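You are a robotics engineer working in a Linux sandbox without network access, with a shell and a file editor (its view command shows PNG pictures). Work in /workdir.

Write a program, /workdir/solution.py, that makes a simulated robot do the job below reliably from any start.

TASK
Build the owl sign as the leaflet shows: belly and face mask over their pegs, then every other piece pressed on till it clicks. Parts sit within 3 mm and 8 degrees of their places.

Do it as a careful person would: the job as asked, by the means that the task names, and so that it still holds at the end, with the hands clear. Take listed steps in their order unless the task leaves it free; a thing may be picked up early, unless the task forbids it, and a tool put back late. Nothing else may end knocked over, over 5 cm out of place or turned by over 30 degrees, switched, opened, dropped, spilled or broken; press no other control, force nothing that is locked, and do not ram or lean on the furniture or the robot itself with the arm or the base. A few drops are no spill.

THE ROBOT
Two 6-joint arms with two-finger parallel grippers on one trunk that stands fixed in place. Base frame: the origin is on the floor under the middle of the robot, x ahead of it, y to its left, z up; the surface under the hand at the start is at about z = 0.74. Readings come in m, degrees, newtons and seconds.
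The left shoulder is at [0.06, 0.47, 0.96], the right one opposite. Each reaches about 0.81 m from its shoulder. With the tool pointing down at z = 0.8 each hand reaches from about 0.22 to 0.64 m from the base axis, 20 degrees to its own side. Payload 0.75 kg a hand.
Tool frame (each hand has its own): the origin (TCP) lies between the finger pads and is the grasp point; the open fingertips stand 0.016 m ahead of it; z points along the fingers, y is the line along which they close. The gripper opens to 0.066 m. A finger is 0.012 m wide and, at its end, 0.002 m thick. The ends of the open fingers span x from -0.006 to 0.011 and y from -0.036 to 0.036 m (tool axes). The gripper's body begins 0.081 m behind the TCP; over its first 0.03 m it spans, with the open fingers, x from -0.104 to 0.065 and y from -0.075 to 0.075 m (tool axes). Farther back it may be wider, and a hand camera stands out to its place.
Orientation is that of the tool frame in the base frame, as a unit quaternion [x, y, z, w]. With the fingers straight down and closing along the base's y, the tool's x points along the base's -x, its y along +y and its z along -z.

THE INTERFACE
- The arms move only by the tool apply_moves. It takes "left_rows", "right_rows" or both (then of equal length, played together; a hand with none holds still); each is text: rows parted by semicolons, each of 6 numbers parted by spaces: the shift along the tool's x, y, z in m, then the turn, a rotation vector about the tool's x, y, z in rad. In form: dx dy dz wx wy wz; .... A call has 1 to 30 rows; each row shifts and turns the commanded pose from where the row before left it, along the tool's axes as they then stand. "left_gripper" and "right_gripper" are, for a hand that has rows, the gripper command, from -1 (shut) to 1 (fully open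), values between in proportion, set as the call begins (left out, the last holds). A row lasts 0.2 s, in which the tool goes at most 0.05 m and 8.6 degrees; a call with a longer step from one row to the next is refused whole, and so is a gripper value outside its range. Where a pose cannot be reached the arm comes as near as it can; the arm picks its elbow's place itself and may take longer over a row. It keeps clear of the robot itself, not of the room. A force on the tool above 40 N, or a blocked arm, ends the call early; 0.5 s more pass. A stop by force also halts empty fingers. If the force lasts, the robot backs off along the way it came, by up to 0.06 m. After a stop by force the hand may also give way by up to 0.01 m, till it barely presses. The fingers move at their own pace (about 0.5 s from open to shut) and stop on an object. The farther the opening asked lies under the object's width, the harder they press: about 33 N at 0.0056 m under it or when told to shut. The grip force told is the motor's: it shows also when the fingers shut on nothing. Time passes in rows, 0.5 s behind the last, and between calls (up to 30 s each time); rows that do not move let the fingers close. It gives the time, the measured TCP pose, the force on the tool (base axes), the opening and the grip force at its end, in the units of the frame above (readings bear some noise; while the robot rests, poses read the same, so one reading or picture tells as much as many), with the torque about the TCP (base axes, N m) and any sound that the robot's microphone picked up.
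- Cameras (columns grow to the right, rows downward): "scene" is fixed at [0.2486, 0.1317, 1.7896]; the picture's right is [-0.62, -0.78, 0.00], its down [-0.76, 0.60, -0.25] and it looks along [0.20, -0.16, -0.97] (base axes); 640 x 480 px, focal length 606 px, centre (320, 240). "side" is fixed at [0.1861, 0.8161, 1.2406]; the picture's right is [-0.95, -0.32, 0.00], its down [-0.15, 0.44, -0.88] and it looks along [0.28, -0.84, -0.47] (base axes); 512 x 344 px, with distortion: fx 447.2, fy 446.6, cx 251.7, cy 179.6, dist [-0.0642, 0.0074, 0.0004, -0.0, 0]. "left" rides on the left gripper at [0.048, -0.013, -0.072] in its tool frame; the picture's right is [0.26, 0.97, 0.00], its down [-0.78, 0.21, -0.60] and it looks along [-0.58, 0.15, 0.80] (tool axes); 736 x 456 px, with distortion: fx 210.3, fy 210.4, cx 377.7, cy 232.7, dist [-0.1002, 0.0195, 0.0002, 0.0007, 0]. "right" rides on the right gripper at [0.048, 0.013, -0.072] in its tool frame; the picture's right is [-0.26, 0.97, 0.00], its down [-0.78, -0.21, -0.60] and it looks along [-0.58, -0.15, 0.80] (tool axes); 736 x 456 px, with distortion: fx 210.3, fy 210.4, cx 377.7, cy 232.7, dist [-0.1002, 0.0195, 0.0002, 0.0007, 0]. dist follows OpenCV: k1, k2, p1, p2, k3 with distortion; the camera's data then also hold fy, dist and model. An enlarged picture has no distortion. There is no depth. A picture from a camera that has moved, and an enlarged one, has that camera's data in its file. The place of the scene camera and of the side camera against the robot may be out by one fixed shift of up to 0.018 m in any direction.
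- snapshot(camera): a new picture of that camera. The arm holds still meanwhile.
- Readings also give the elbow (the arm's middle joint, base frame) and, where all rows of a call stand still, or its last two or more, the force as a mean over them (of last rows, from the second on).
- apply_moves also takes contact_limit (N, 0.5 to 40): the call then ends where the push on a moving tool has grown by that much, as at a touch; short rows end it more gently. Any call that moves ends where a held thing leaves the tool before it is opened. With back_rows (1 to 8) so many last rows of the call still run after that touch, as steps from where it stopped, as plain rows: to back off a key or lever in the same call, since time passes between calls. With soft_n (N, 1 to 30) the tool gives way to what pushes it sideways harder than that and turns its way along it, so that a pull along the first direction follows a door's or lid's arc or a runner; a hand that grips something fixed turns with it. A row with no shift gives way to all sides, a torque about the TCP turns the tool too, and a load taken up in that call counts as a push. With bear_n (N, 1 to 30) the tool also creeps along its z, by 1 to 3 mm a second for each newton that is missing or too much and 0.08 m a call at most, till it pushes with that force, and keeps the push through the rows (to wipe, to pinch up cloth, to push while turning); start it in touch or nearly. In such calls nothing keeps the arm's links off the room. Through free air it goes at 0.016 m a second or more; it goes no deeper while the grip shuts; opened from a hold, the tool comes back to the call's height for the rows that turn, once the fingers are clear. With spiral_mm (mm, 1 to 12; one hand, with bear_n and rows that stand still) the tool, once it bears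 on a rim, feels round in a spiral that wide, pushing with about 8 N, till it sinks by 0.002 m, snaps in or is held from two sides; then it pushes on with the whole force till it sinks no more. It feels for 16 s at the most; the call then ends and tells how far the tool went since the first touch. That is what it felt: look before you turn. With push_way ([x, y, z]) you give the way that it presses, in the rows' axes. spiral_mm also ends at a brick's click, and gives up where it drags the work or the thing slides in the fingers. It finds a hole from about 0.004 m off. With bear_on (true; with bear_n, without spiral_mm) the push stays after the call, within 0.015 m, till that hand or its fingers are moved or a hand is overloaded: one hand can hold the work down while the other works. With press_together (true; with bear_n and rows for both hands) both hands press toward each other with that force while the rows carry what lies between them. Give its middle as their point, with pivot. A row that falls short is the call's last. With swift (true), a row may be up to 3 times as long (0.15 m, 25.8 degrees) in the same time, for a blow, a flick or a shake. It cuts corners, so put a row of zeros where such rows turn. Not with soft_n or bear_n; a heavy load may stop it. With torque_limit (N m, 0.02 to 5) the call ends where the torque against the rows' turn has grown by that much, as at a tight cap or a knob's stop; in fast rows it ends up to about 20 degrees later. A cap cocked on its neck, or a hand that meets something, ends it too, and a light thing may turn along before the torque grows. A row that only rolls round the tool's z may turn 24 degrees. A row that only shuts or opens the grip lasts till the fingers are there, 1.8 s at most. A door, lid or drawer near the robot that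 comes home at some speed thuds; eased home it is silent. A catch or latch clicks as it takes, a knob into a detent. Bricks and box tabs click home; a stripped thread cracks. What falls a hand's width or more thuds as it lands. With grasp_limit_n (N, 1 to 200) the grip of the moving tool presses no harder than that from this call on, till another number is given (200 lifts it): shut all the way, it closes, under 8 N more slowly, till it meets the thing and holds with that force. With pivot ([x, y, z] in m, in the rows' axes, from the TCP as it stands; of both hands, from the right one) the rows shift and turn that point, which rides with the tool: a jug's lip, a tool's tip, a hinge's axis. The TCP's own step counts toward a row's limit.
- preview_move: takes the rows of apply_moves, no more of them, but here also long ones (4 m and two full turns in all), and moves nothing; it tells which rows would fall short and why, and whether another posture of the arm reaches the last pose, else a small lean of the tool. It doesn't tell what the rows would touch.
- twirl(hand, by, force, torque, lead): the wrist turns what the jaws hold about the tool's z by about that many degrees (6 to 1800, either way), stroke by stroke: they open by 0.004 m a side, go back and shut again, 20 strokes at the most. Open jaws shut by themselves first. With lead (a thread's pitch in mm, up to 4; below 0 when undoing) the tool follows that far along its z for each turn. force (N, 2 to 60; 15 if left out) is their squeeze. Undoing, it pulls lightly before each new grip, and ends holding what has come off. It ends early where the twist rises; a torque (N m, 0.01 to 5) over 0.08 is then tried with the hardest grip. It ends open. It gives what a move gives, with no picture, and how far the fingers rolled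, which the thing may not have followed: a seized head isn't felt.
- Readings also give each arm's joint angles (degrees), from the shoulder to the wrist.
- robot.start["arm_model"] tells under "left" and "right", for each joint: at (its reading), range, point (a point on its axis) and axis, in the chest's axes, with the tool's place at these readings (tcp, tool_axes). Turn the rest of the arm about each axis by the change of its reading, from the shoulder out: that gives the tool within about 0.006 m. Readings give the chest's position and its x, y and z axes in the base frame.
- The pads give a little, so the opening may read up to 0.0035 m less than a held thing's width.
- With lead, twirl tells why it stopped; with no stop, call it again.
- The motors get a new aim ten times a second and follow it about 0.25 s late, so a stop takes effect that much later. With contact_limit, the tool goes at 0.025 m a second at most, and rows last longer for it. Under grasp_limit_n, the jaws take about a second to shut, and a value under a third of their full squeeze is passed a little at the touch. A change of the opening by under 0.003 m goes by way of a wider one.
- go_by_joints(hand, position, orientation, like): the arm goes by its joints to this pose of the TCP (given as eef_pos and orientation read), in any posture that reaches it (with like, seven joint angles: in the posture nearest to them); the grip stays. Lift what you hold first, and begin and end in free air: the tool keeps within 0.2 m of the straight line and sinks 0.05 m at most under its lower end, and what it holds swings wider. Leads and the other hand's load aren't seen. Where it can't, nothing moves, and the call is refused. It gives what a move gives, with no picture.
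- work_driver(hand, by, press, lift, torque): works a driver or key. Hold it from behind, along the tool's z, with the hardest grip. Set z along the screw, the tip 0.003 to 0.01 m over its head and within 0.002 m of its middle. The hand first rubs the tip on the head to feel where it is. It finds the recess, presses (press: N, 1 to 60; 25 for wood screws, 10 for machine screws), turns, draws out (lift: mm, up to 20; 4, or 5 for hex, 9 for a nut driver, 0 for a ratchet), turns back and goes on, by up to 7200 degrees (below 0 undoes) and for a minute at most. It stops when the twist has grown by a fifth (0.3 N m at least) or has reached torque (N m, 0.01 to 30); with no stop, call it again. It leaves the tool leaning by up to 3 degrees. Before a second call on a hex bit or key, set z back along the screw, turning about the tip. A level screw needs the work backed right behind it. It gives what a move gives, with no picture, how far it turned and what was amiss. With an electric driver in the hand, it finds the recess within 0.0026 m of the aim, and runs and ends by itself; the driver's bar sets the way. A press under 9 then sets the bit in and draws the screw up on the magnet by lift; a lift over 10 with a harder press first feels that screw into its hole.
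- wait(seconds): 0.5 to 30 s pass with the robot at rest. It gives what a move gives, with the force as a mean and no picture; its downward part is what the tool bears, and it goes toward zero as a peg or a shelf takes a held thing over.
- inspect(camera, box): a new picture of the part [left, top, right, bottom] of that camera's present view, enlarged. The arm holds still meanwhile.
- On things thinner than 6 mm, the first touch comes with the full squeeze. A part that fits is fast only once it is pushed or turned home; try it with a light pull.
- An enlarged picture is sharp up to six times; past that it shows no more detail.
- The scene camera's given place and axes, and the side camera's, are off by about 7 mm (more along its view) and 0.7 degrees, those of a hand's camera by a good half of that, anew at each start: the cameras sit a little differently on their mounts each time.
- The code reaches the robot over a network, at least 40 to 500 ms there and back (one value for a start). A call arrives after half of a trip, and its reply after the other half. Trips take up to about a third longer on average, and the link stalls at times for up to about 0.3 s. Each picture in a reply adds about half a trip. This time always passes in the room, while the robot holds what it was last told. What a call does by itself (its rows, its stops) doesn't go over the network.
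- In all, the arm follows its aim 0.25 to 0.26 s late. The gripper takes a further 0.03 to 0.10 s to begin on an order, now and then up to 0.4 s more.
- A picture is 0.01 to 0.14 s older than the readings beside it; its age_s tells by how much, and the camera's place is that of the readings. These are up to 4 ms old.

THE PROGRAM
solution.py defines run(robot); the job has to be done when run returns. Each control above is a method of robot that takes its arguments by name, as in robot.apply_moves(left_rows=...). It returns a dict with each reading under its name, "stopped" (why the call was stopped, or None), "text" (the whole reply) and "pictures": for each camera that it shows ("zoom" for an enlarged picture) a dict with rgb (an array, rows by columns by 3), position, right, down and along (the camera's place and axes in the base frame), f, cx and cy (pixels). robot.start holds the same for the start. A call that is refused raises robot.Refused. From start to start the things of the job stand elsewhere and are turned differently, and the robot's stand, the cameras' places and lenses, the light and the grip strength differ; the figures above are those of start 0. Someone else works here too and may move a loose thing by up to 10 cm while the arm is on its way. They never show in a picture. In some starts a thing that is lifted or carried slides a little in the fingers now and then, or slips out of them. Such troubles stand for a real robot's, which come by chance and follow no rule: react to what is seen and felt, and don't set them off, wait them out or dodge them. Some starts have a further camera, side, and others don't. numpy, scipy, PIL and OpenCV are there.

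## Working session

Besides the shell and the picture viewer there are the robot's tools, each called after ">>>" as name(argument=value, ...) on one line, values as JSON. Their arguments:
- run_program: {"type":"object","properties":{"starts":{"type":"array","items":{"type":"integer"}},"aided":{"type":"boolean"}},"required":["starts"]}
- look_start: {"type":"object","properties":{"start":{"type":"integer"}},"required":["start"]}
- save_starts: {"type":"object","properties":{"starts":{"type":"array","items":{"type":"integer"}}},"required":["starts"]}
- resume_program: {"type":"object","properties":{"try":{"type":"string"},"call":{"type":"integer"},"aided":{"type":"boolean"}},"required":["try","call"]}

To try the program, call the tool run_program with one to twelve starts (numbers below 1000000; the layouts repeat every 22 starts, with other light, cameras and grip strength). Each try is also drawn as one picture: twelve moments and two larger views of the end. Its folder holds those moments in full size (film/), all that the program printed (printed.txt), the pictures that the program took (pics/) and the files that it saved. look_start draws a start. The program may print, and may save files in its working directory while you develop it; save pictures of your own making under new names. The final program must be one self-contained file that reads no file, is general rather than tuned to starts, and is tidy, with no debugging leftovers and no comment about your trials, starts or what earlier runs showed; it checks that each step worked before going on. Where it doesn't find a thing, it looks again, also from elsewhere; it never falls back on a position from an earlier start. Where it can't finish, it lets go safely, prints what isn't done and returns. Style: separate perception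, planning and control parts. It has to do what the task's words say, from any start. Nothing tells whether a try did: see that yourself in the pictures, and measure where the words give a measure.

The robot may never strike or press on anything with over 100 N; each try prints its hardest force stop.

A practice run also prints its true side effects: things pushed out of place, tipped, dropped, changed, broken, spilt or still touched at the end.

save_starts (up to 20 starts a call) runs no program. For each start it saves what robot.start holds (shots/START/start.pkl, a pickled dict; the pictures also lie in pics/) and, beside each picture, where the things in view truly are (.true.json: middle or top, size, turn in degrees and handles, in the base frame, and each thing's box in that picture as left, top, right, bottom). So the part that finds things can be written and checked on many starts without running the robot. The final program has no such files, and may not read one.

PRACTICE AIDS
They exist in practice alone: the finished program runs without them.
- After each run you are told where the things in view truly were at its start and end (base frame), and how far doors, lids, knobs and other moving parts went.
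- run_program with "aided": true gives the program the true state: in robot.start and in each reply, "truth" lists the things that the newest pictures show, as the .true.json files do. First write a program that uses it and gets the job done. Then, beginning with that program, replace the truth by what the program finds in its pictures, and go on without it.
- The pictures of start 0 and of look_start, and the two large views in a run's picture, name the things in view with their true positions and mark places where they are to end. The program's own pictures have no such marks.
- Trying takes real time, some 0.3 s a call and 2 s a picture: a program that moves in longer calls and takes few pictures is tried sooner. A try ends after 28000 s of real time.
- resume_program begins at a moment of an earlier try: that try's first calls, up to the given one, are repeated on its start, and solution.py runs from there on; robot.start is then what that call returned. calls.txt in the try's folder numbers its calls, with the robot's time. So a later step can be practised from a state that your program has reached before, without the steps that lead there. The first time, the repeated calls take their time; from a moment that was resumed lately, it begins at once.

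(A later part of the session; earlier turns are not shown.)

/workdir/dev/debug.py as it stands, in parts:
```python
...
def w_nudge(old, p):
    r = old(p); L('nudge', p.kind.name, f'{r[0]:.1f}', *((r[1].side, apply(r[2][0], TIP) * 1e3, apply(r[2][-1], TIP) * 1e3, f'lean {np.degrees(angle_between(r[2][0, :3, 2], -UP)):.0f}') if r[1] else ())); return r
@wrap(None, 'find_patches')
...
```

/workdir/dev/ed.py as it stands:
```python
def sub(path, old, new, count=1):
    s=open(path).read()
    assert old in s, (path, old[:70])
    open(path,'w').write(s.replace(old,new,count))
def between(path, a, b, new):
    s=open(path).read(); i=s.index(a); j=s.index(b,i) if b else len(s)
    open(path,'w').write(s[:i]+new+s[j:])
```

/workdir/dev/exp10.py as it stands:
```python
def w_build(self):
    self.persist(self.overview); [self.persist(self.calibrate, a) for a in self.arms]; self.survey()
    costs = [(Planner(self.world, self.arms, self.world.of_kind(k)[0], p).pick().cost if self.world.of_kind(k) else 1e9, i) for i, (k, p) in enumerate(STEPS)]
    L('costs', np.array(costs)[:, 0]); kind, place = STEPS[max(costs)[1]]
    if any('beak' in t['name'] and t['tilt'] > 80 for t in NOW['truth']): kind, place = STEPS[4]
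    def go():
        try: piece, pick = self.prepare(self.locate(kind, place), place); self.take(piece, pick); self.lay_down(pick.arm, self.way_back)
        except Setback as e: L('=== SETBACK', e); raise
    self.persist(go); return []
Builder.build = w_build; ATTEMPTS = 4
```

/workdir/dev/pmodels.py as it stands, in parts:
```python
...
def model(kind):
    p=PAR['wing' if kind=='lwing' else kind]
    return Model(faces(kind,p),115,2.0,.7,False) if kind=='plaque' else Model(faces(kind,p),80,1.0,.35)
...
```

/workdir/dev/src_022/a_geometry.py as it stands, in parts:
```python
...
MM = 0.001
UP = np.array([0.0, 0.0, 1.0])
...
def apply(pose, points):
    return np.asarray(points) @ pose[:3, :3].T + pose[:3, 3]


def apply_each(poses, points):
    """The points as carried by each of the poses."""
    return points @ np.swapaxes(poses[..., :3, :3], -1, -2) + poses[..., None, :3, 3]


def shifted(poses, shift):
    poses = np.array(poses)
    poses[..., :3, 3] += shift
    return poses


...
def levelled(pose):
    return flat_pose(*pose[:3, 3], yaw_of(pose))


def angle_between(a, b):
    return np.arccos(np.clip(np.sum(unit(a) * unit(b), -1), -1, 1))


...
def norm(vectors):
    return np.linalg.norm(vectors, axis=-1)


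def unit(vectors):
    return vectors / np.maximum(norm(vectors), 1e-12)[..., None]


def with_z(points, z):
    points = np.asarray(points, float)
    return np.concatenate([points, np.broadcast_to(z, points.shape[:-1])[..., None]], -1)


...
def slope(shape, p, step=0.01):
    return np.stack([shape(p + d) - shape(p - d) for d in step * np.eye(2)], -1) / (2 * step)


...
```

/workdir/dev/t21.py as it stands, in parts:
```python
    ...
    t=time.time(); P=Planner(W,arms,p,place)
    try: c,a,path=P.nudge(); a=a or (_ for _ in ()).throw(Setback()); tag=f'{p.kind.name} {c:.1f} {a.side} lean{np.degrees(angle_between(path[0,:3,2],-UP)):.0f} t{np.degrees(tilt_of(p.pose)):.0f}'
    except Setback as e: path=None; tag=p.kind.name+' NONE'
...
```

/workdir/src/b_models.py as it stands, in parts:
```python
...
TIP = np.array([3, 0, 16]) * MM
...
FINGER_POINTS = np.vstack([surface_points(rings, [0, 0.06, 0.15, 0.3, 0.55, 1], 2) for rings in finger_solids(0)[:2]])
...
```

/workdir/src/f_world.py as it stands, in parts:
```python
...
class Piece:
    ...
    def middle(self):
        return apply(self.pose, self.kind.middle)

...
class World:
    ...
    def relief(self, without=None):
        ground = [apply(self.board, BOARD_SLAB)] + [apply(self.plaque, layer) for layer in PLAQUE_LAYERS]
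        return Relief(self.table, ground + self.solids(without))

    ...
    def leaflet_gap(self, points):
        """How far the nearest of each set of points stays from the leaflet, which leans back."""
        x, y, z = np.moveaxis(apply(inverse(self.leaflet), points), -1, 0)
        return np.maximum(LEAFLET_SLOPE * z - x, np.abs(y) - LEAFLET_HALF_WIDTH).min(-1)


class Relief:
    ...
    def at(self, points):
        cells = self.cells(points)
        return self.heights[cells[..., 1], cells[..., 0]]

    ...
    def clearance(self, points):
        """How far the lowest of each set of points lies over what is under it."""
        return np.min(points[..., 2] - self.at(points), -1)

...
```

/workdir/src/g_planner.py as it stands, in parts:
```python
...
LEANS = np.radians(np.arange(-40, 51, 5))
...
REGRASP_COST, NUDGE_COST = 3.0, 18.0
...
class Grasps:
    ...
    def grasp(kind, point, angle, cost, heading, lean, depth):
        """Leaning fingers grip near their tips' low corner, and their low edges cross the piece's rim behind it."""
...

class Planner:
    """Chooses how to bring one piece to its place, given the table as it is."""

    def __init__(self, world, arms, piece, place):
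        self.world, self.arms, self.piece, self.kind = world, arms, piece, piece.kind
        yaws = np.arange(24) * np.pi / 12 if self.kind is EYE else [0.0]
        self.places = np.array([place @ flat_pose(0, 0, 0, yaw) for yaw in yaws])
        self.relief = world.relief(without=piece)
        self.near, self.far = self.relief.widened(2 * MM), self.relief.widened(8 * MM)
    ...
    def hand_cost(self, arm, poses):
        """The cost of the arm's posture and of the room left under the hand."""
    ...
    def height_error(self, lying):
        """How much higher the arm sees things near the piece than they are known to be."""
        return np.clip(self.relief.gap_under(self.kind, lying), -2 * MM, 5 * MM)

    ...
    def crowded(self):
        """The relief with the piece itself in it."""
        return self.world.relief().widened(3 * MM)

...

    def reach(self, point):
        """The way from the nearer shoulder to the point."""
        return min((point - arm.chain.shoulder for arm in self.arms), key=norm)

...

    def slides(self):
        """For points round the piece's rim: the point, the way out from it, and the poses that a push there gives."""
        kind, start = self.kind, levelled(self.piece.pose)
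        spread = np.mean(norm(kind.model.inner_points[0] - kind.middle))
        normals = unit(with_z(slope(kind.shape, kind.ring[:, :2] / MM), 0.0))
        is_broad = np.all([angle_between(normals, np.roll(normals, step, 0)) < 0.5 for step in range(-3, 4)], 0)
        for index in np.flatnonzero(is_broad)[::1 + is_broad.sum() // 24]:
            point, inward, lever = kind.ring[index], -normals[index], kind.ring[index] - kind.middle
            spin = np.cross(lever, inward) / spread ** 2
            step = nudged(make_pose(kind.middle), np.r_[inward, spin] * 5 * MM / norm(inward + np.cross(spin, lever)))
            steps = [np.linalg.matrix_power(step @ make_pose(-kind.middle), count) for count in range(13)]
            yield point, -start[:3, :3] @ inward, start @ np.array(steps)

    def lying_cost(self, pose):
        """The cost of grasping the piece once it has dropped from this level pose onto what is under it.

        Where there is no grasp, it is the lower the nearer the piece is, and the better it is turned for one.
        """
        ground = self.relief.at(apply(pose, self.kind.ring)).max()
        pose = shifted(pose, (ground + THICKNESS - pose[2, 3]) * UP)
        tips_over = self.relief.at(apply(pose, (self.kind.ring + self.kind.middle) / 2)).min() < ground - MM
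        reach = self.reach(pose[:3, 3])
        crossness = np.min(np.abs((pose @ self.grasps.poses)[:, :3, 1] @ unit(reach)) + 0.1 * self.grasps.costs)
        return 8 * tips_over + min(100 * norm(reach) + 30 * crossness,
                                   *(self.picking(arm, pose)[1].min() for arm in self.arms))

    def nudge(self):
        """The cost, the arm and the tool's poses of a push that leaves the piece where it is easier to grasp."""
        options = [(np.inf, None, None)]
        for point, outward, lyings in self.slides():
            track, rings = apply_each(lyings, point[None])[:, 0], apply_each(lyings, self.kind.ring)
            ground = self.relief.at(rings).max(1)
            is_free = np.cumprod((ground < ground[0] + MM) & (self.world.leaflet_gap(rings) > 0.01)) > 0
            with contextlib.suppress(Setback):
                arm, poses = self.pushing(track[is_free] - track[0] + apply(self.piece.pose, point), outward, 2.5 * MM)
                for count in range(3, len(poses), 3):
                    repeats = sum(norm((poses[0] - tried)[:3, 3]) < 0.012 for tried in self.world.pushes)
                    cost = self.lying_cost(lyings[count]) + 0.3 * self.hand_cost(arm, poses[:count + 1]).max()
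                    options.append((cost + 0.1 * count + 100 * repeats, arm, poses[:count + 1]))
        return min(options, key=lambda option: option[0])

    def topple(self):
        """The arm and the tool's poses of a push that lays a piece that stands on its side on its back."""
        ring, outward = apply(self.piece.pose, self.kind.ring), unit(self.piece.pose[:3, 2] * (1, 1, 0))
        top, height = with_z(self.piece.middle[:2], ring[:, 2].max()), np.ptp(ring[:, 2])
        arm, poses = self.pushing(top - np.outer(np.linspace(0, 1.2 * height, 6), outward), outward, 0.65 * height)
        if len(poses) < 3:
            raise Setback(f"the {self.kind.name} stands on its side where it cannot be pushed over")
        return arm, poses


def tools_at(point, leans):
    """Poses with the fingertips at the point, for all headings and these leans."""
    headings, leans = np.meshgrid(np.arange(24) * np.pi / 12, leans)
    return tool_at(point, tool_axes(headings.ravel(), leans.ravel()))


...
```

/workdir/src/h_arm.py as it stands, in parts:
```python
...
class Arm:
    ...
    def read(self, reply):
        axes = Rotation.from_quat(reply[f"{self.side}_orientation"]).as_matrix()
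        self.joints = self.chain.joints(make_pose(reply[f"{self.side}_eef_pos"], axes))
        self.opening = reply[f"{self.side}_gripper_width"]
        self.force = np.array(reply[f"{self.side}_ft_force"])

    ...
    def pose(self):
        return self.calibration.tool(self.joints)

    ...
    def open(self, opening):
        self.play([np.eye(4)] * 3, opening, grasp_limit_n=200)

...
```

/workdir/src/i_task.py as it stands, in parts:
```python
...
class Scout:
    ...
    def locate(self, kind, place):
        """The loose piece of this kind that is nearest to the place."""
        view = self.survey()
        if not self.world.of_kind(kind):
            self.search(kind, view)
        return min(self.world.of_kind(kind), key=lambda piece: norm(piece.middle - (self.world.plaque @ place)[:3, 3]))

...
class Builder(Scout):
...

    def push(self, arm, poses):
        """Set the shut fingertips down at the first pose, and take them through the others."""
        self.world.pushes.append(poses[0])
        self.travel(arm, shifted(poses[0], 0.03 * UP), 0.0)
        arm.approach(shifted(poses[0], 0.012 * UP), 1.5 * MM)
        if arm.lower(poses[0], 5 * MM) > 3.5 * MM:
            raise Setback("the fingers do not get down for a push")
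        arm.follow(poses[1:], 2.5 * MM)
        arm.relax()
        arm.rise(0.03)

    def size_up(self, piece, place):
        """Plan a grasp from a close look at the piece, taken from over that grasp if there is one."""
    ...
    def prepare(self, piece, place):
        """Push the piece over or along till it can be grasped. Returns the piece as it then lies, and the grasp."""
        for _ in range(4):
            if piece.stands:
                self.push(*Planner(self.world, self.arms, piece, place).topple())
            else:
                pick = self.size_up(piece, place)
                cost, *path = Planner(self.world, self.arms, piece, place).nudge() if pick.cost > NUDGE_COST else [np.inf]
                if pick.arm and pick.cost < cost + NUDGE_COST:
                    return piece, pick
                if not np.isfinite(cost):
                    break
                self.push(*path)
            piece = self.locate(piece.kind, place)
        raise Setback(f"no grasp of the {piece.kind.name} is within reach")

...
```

```bash
cd /workdir && python3 - <<'E'
exec(open('dev/ed.py').read())
f='src/g_planner.py'
between(f,'    def reach(self','    def slides(','''    def pushes(self, track, outward, depths):
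        """For each point of a track that begins on the piece's rim, the best push with the shut fingers up to there.

        The fingers start just clear of the piece, and reach down its wall by one of these depths.
        """
        tools = tools_at(track[0], LEANS)
        tools, depths = np.tile(tools, (len(depths), 1, 1)), np.repeat(depths, len(tools))
        fingers = apply_each(tools, FINGER_POINTS) - track[0]
        drops = fingers[..., 2].min(1) + depths
        gaps = np.max(np.where(fingers[..., 2] < drops[:, None] + 3 * MM, -fingers @ outward, 0), 1)
        paths = np.array([shifted(tools, point - track[0] + np.outer(gaps, outward) - np.outer(drops, UP))
                          for point in (track[0] + 5 * MM * outward, *track[1:])])
        fingers = apply_each(paths, FINGER_POINTS)
        is_clear = ((self.near.clearance(fingers) > self.height_error(self.piece.pose) + MM)
                    & (self.world.leaflet_gap(fingers) > 0.01) & (self.crowded.clearance(fingers[0]) > 0))
        cost = np.where(is_clear, (gaps / 0.012) ** 2 + (depths.max() - depths) / MM, np.inf)
        cost = np.maximum.accumulate([cost + self.hand_cost(arm, paths) for arm in self.arms], 1)
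        for count in range(2, len(track)):
            arm, index = np.unravel_index(np.argmin(cost[:, count]), cost[:, count].shape)
            if np.isfinite(cost[arm, count, index]):
                yield Push(0.3 * cost[arm, count, index], self.arms[arm], paths[:count + 1, index])

''')
sub(f,'np.r_[inward, spin] * 5 * MM / norm','np.r_[inward, spin] * 0.01 / norm')
sub(f,'for count in range(13)]','for count in range(7)]')
sub(f,'''        reach = self.reach(pose[:3, 3])
''','''        reach = min((pose[:3, 3] - arm.chain.shoulder for arm in self.arms), key=norm)
''')
between(f,'    def nudge(','def tools_at(','''    def nudge(self):
        """The best push for leaving the piece where it is easier to grasp."""
        best = Push()
        for point, outward, lyings in self.slides():
            track, rings = apply_each(lyings, point[None])[:, 0], apply_each(lyings, self.kind.ring)
            ground = self.relief.at(rings).max(1)
            is_free = np.cumprod((ground < ground[0] + MM) & (self.world.leaflet_gap(rings) > 0.01)) > 0
            track += apply(self.piece.pose, point) - track[0]
            for push in self.pushes(track[:max(is_free.sum(), 1)], outward, (7 * MM, 4 * MM)):
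                push.cost += 0.2 * len(push.poses) + self.lying_cost(lyings[len(push.poses) - 1])
                push.cost += 100 * sum(norm((push.poses[0] - tried)[:3, 3]) < 0.012 for tried in self.world.pushes)
                best = min(best, push, key=lambda option: option.cost)
        return best

    def topple(self):
        """The push that lays a piece that stands on its side on its back."""
        ring, outward = apply(self.piece.pose, self.kind.ring), unit(self.piece.pose[:3, 2] * (1, 1, 0))
        top, height = with_z(self.piece.middle[:2], ring[:, 2].max()), np.ptp(ring[:, 2])
        track = top - np.outer(np.linspace(0, 1.4 * height, 6), outward)
        return [Push(), *self.pushes(track, outward, [0.35 * height])][-1]


''')
sub(f,'''class Planner:''','''class Push:
    """A planned push: which arm, the tool's poses, and the cost."""

    def __init__(self, cost=np.inf, arm=None, poses=()):
        self.cost, self.arm, self.poses = cost, arm, poses


class Planner:''')
f='src/i_task.py'
sub(f,'''    def push(self, arm, poses):
        """Set the shut fingertips down at the first pose, and take them through the others."""
''','''    def shove(self, push):
        """Set the shut fingertips down at the push's first pose, and take them through the others."""
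        arm, poses = push.arm, push.poses
''')
between(f,'''            if piece.stands:''','''            piece = self.locate(piece.kind, place)''','''            if piece.stands:
                push = Planner(self.world, self.arms, piece, place).topple()
            else:
                pick = self.size_up(piece, place)
                push = Planner(self.world, self.arms, piece, place).nudge() if pick.cost > NUDGE_COST else Push()
                if pick.cost < push.cost + NUDGE_COST:
                    return piece, pick
            if push.arm is None:
                break
            self.shove(push)
''')
sub('dev/debug.py',"f'{r[0]:.1f}', *((r[1].side, apply(r[2][0], TIP) * 1e3, apply(r[2][-1], TIP) * 1e3, f'lean {np.degrees(angle_between(r[2][0, :3, 2], -UP)):.0f}') if r[1] else ()))","f'{r.cost:.1f}', *((r.arm.side, apply(r.poses[0], TIP) * 1e3, apply(r.poses[-1], TIP) * 1e3, f'lean {np.degrees(angle_between(r.poses[0, :3, 2], -UP)):.0f}') if r.arm else ()))")
sub('dev/t21.py','c,a,path=P.nudge();','r=P.nudge(); c,a,path=r.cost,r.arm,r.poses;')
E
python3 dev/t21.py | tr '\n' ';'
```

```text
face mask 4.4 left lean35 t8 12.1s;face mask 5.5 left lean40 t10 9.4s;branch 15.6 right lean50 t0 5.3s;belly 0.9 right lean10 t0 5.1s;belly 3.3 left lean40 t11 9.9s;belly 18.7 right lean50 t14 5.1s;belly 2.7 left lean35 t12 11.4s;face mask 21.9 left lean45 t7 4.4s;left wing 99.4 right lean40 t0 2.2s;left wing 1.1 left lean20 t23 8.7s;left wing NONE 1.4s;left wing 101.4 right lean50 t17 3.4s;left wing 3.0 left lean50 t13 13.1s;right wing 1.0 left lean20 t23 9.5s;right wing 98.5 left lean30 t0 2.0s;right wing 24.1 right lean50 t15 3.8s;right wing 2.6 left lean45 t13 12.1s;beak NONE 1.1s;eye 10.4 right lean50 t18 4.0s;moon 20.8 right lean50 t18 3.1s;moon 7.9 left lean45 t0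 2.6s;branch 21.3 right lean40 t15 3.4s;
```

View /workdir/view/m.png

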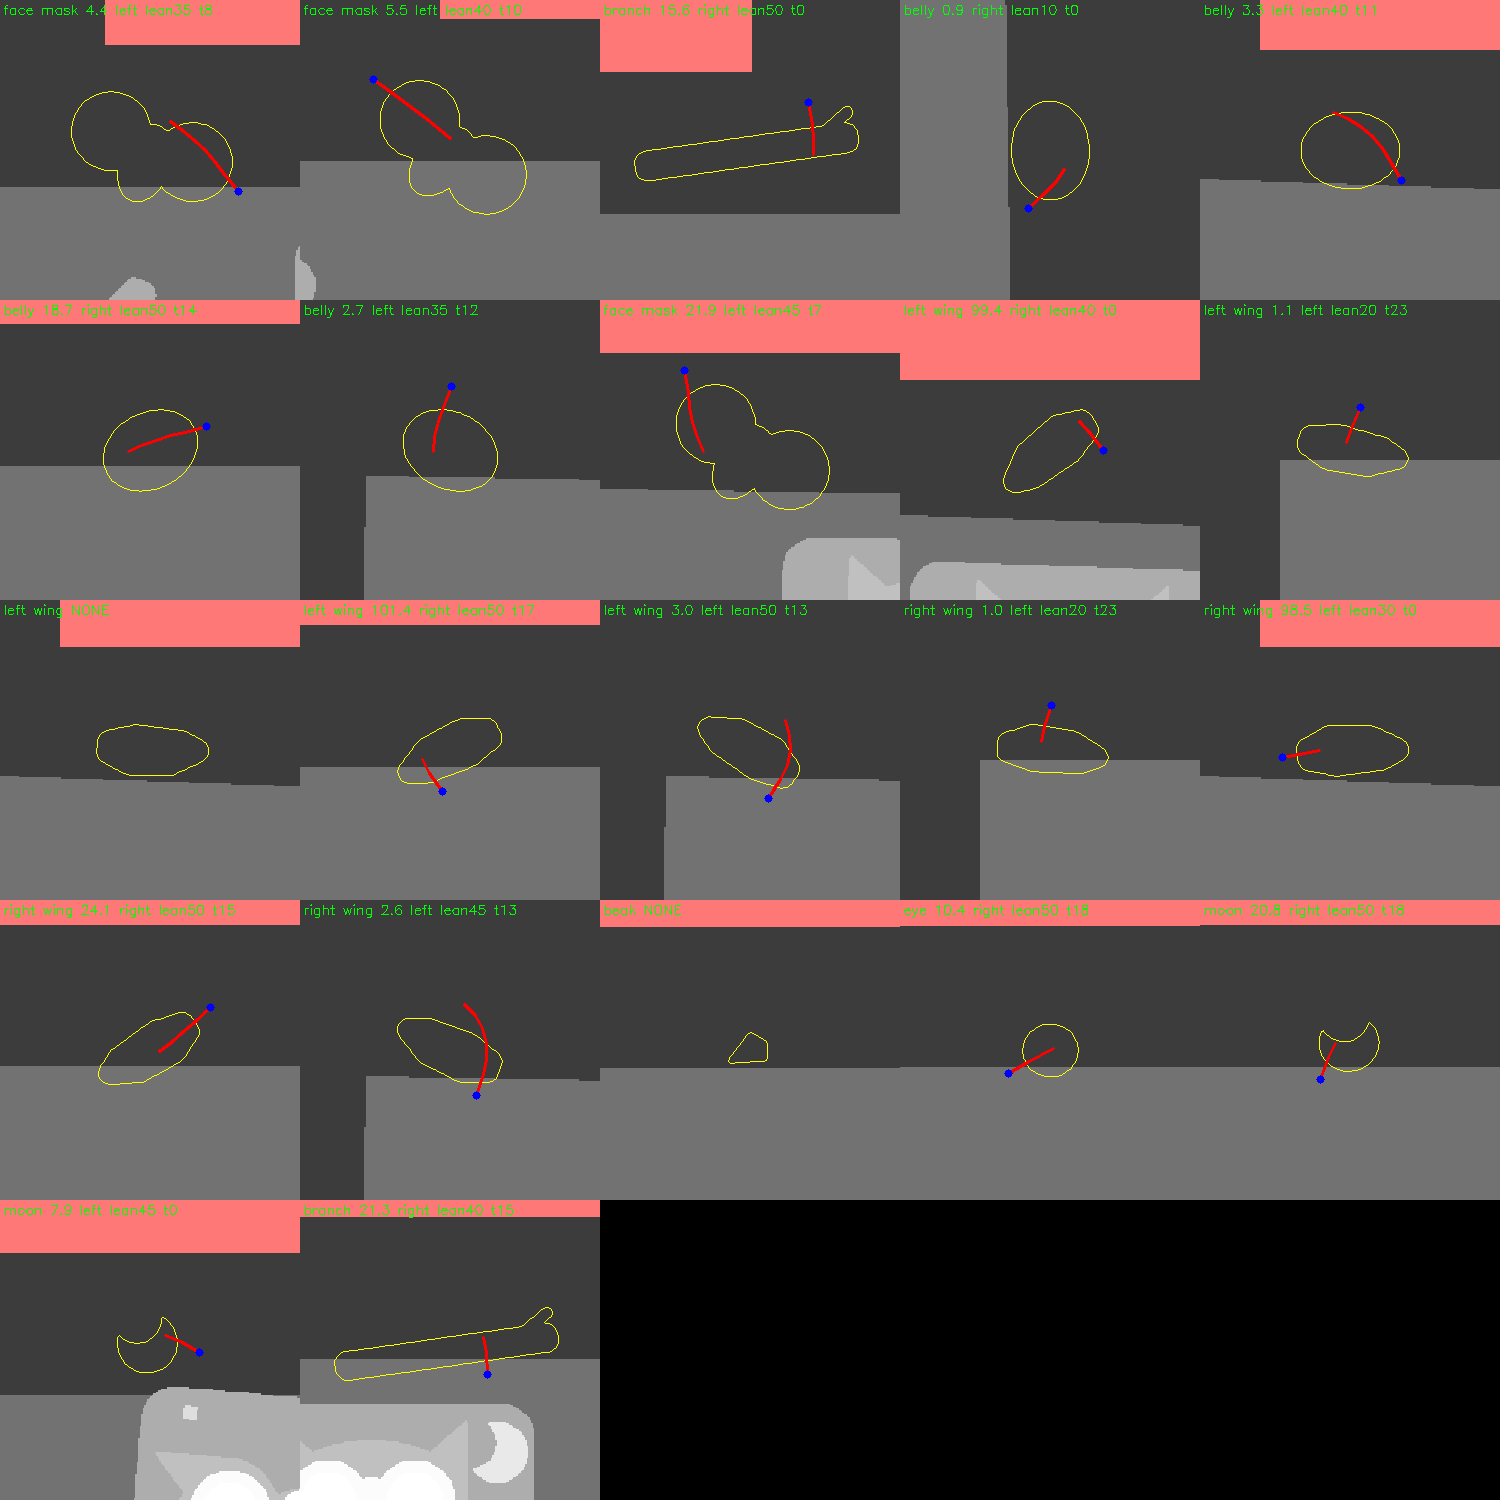

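```bash
cd /workdir && python3 - <<'E'
exec(open('dev/ed.py').read())
f='src/g_planner.py'
between(f,'    def slides(self):','            spin = np.cross(lever','''    def slides(self):
        """For points round the piece's rim: the point, the way out from it, how sharply the rim bends there, and the
        poses through which a push there takes the piece."""
        kind, start = self.kind, levelled(self.piece.pose)
        spread = np.mean(norm(kind.model.inner_points[0] - kind.middle))
        normals = unit(with_z(slope(kind.shape, kind.ring[:, :2] / MM), 0.0))
        bends = np.max([angle_between(normals, np.roll(normals, step, 0)) for step in range(-3, 4)], 0)
        for index in range(0, len(normals), 1 + len(normals) // 30):
            point, inward, lever = kind.ring[index], -normals[index], kind.ring[index] - kind.middle
''')
sub(f,'yield point, -start[:3, :3] @ inward, start','yield point, -start[:3, :3] @ inward, bends[index], start')
sub(f,'for point, outward, lyings in self.slides()','for point, outward, bend, lyings in self.slides()')
sub(f,'push.cost += 0.2 * len(push.poses) + self','push.cost += 0.2 * len(push.poses) + (bend / 0.45) ** 4 + self')
E
python3 dev/t21.py | tr '\n' ';'; dev/build.sh dev/debug.py dev/exp10.py
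```

```text
face mask 4.4 left lean35 t8 10.1s;face mask 3.8 left lean40 t10 11.7s;branch 18.8 right lean50 t0 9.1s;belly 1.0 right lean10 t0 5.6s;belly 3.4 left lean40 t11 9.0s;belly 18.9 right lean50 t14 6.4s;belly 2.7 left lean35 t12 10.0s;face mask 82.3 left lean50 t7 5.2s;left wing 99.3 right lean40 t0 4.4s;left wing 1.2 left lean20 t23 14.1s;left wing 18.2 left lean40 t0 3.3s;left wing 24.6 right lean45 t17 6.6s;left wing 2.2 left lean30 t13 15.2s;right wing 1.0 left lean20 t23 13.7s;right wing 99.0 left lean30 t0 2.7s;right wing 24.6 right lean50 t15 5.0s;right wing 2.5 left lean45 t13 15.5s;beak 92.4 right lean50 t23 1.5s;eye 10.7 right lean50 t18 6.3s;moon 21.0 right lean50 t18 3.4s;moon 8.1 left lean45 t0 3.6s;branch 22.5 right lean50 t15 6.4s;2196 solution.py
```

>>> run_program(starts=[18,40,27,41], aided=true)

```text
start 18: the program ran to its end; ended at 353 s after 132 calls; force stops 0; side effects: none; picture: runs/024_start18/film.png
truly, at the start (base frame, m): owl plaque middle [0.538, 0.025, 0.764], turned -90.0 degrees; owl belly middle [0.429, 0.341, 0.754], turned 111.0 degrees; owl face mask middle [0.598, 0.192, 0.754], turned 1.0 degrees; owl branch middle [0.725, -0.206, 0.745], turned -82.0 degrees; owl right wing middle [0.296, -0.182, 0.745], turned -95.0 degrees; owl left wing middle [0.351, -0.027, 0.745], turned -26.0 degrees; owl beak middle [0.585, -0.196, 0.754], turned 0.0 degrees; owl eye middle [0.527, -0.207, 0.754], turned -148.0 degrees; owl eye middle [0.366, -0.337, 0.745], turned 158.0 degrees; owl moon middle [0.622, 0.346, 0.754], turned 99.0 degrees; beige work board middle [0.543, 0.025, 0.744], turned -90.0 degrees
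truly, at the end (base frame, m): owl plaque middle [0.534, 0.025, 0.764], turned -91.0 degrees; owl belly middle [0.429, 0.343, 0.754], turned 110.0 degrees; owl face mask middle [0.596, 0.191, 0.754], turned 0.0 degrees; owl branch middle [0.726, -0.242, 0.745], turned -130.0 degrees; owl right wing middle [0.296, -0.182, 0.745], turned -95.0 degrees; owl left wing middle [0.351, -0.027, 0.745], turned -26.0 degrees; owl beak middle [0.579, -0.197, 0.754], turned 0.0 degrees; owl eye middle [0.521, -0.207, 0.754], turned -149.0 degrees; owl eye middle [0.366, -0.337, 0.745], turned 158.0 degrees; owl moon middle [0.622, 0.345, 0.754], turned 98.0 degrees
The owl sign is built.

start 40: the program ran to its end; ended at 384 s after 149 calls; force stops 0; side effects: none; picture: runs/024_start40/film.png
truly, at the start (base frame, m): owl plaque middle [0.538, 0.025, 0.764], turned -90.0 degrees; owl belly middle [0.429, 0.341, 0.754], turned 111.0 degrees; owl face mask middle [0.598, 0.192, 0.754], turned 1.0 degrees; owl branch middle [0.725, -0.206, 0.745], turned -82.0 degrees; owl right wing middle [0.296, -0.182, 0.745], turned -95.0 degrees; owl left wing middle [0.351, -0.027, 0.745], turned -26.0 degrees; owl beak middle [0.585, -0.196, 0.754], turned 0.0 degrees; owl eye middle [0.527, -0.207, 0.754], turned -148.0 degrees; owl eye middle [0.366, -0.337, 0.745], turned 158.0 degrees; owl moon middle [0.622, 0.346, 0.754], turned 99.0 degrees; beige work board middle [0.543, 0.025, 0.744], turned -90.0 degrees
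truly, at the end (base frame, m): owl plaque middle [0.537, 0.025, 0.764], turned -90.0 degrees; owl belly middle [0.429, 0.341, 0.754], turned 111.0 degrees; owl face mask middle [0.598, 0.192, 0.754], turned 1.0 degrees; owl branch middle [0.716, -0.221, 0.745], turned -108.0 degrees; owl right wing middle [0.296, -0.182, 0.745], turned -95.0 degrees; owl left wing middle [0.351, -0.027, 0.745], turned -26.0 degrees; owl beak middle [0.584, -0.197, 0.754], turned 0.0 degrees; owl eye middle [0.526, -0.207, 0.754], turned -148.0 degrees; owl eye middle [0.366, -0.337, 0.745], turned 158.0 degrees; owl moon middle [0.622, 0.346, 0.754], turned 99.0 degrees
Setback: the right arm did not get through: stopped in row 3 (right hand): the held thing left the tool; the commanded pose is now the measured one.
Setback: the right arm did not get through: stopped in row 5 (right hand): the held thing left the tool; the commanded pose is now the measured one.
The owl sign is built.

start 27: the program ran to its end; ended at 325 s after 120 calls; force stops 0; side effects: none; picture: runs/024_start27/film.png
truly, at the start (base frame, m): owl plaque middle [0.476, 0.079, 0.764], turned -89.0 degrees; owl belly middle [0.312, 0.336, 0.745], turned -31.0 degrees; owl face mask middle [0.695, 0.338, 0.745], turned 110.0 degrees; owl branch middle [0.517, -0.144, 0.754], turned -177.0 degrees; owl right wing middle [0.327, -0.179, 0.751], turned -109.0 degrees; owl left wing middle [0.552, 0.264, 0.754], turned 13.0 degrees; owl beak middle [0.335, -0.061, 0.753], turned 84.0 degrees; owl eye middle [0.523, -0.073, 0.754], turned 105.0 degrees; owl eye middle [0.522, -0.25, 0.754], turned -19.0 degrees; owl moon middle [0.419, 0.24, 0.754], turned 180.0 degrees; beige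 work board middle [0.481, 0.079, 0.744], turned -89.0 degrees
truly, at the end (base frame, m): owl plaque middle [0.476, 0.079, 0.764], turned -89.0 degrees; owl belly middle [0.312, 0.336, 0.745], turned -31.0 degrees; owl face mask middle [0.695, 0.338, 0.745], turned 110.0 degrees; owl branch middle [0.517, -0.144, 0.754], turned -177.0 degrees; owl right wing middle [0.327, -0.179, 0.751], turned -109.0 degrees; owl left wing middle [0.552, 0.264, 0.754], turned 13.0 degrees; owl beak middle [0.321, -0.059, 0.745], turned 56.0 degrees; owl eye middle [0.523, -0.073, 0.754], turned 105.0 degrees; owl eye middle [0.522, -0.25, 0.754], turned -19.0 degrees; owl moon middle [0.419, 0.24, 0.754], turned 180.0 degrees
Setback: no grasp of the beak is within reach.
Setback: no grasp of the beak is within reach.
The owl sign is built.

start 41: the program ran to its end; ended at 244 s after 104 calls; force stops 0; side effects: none; picture: runs/024_start41/film.png
truly, at the start (base frame, m): owl plaque middle [0.538, -0.025, 0.764], turned -90.0 degrees; owl belly middle [0.348, 0.171, 0.745], turned 0.0 degrees; owl face mask middle [0.682, 0.205, 0.753], turned -130.0 degrees; owl branch middle [0.612, -0.353, 0.754], turned -93.0 degrees; owl right wing middle [0.274, -0.146, 0.745], turned 159.0 degrees; owl left wing middle [0.507, 0.289, 0.754], turned 142.0 degrees; owl beak middle [0.464, -0.369, 0.752], turned 113.0 degrees; owl eye middle [0.722, -0.29, 0.745], turned -135.0 degrees; owl eye middle [0.373, -0.169, 0.745], turned 69.0 degrees; owl moon middle [0.595, 0.311, 0.754], turned -91.0 degrees; beige work board middle [0.543, -0.025, 0.744], turned -90.0 degrees
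truly, at the end (base frame, m): owl plaque middle [0.538, -0.025, 0.764], turned -90.0 degrees; owl belly middle [0.348, 0.171, 0.745], turned 0.0 degrees; owl face mask middle [0.628, 0.218, 0.754], turned -143.0 degrees; owl branch middle [0.612, -0.353, 0.754], turned -93.0 degrees; owl right wing middle [0.274, -0.146, 0.745], turned 159.0 degrees; owl left wing middle [0.507, 0.289, 0.754], turned 142.0 degrees; owl beak middle [0.464, -0.369, 0.752], turned 113.0 degrees; owl eye middle [0.722, -0.29, 0.745], turned -135.0 degrees; owl eye middle [0.373, -0.169, 0.745], turned 69.0 degrees; owl moon middle [0.595, 0.311, 0.754], turned -91.0 degrees
The owl sign is built.
```

```bash
cd /workdir; wc -l src/*; ls runs | tail -12; cat dev/lg.sh dev/sum.sh
```

```text
   202 src/a_geometry.py
   171 src/b_models.py
   205 src/c_vision.py
    69 src/d_cameras.py
   270 src/d_search.py
   104 src/e_kinematics.py
   119 src/f_world.py
   343 src/g_planner.py
   158 src/h_arm.py
   414 src/i_task.py
  2055 total
022_start455
022_start457
022_start460
022_start461
023_start12
023_start18
023_start19
023_start5
024_start18
024_start27
024_start40
024_start41
#!/bin/bash
# lg.sh DIR from to [regex]
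awk -v a=$2 -v b=$3 '$1>=a && $1<=b' runs/$1/out.txt | sed -E 's/ +/ /g; s/\[ /[/g' | grep -E "${4:-.}" | cut -c1-${5:-190}
#!/bin/bash
# sum.sh RUN : steps, setbacks, sounds
for d in runs/$1_start*; do echo "## $d"; grep -E "SETBACK|TEXT|DONE|Traceback|Error" $d/out.txt | sed -E "s/ +/ /g; s/TEXT \['heard: ([a-z ,]*)'\] None/<\1>/; s/=== //; s/DONE //; s/SETBACK/!!/; s/TEXT .*the held thing left.*/SLIP/" | awk '{ $2=""; printf "%s; ", $0}' | sed -E 's/ +/ /g' | cut -c1-${2:-1500}; echo; done
```

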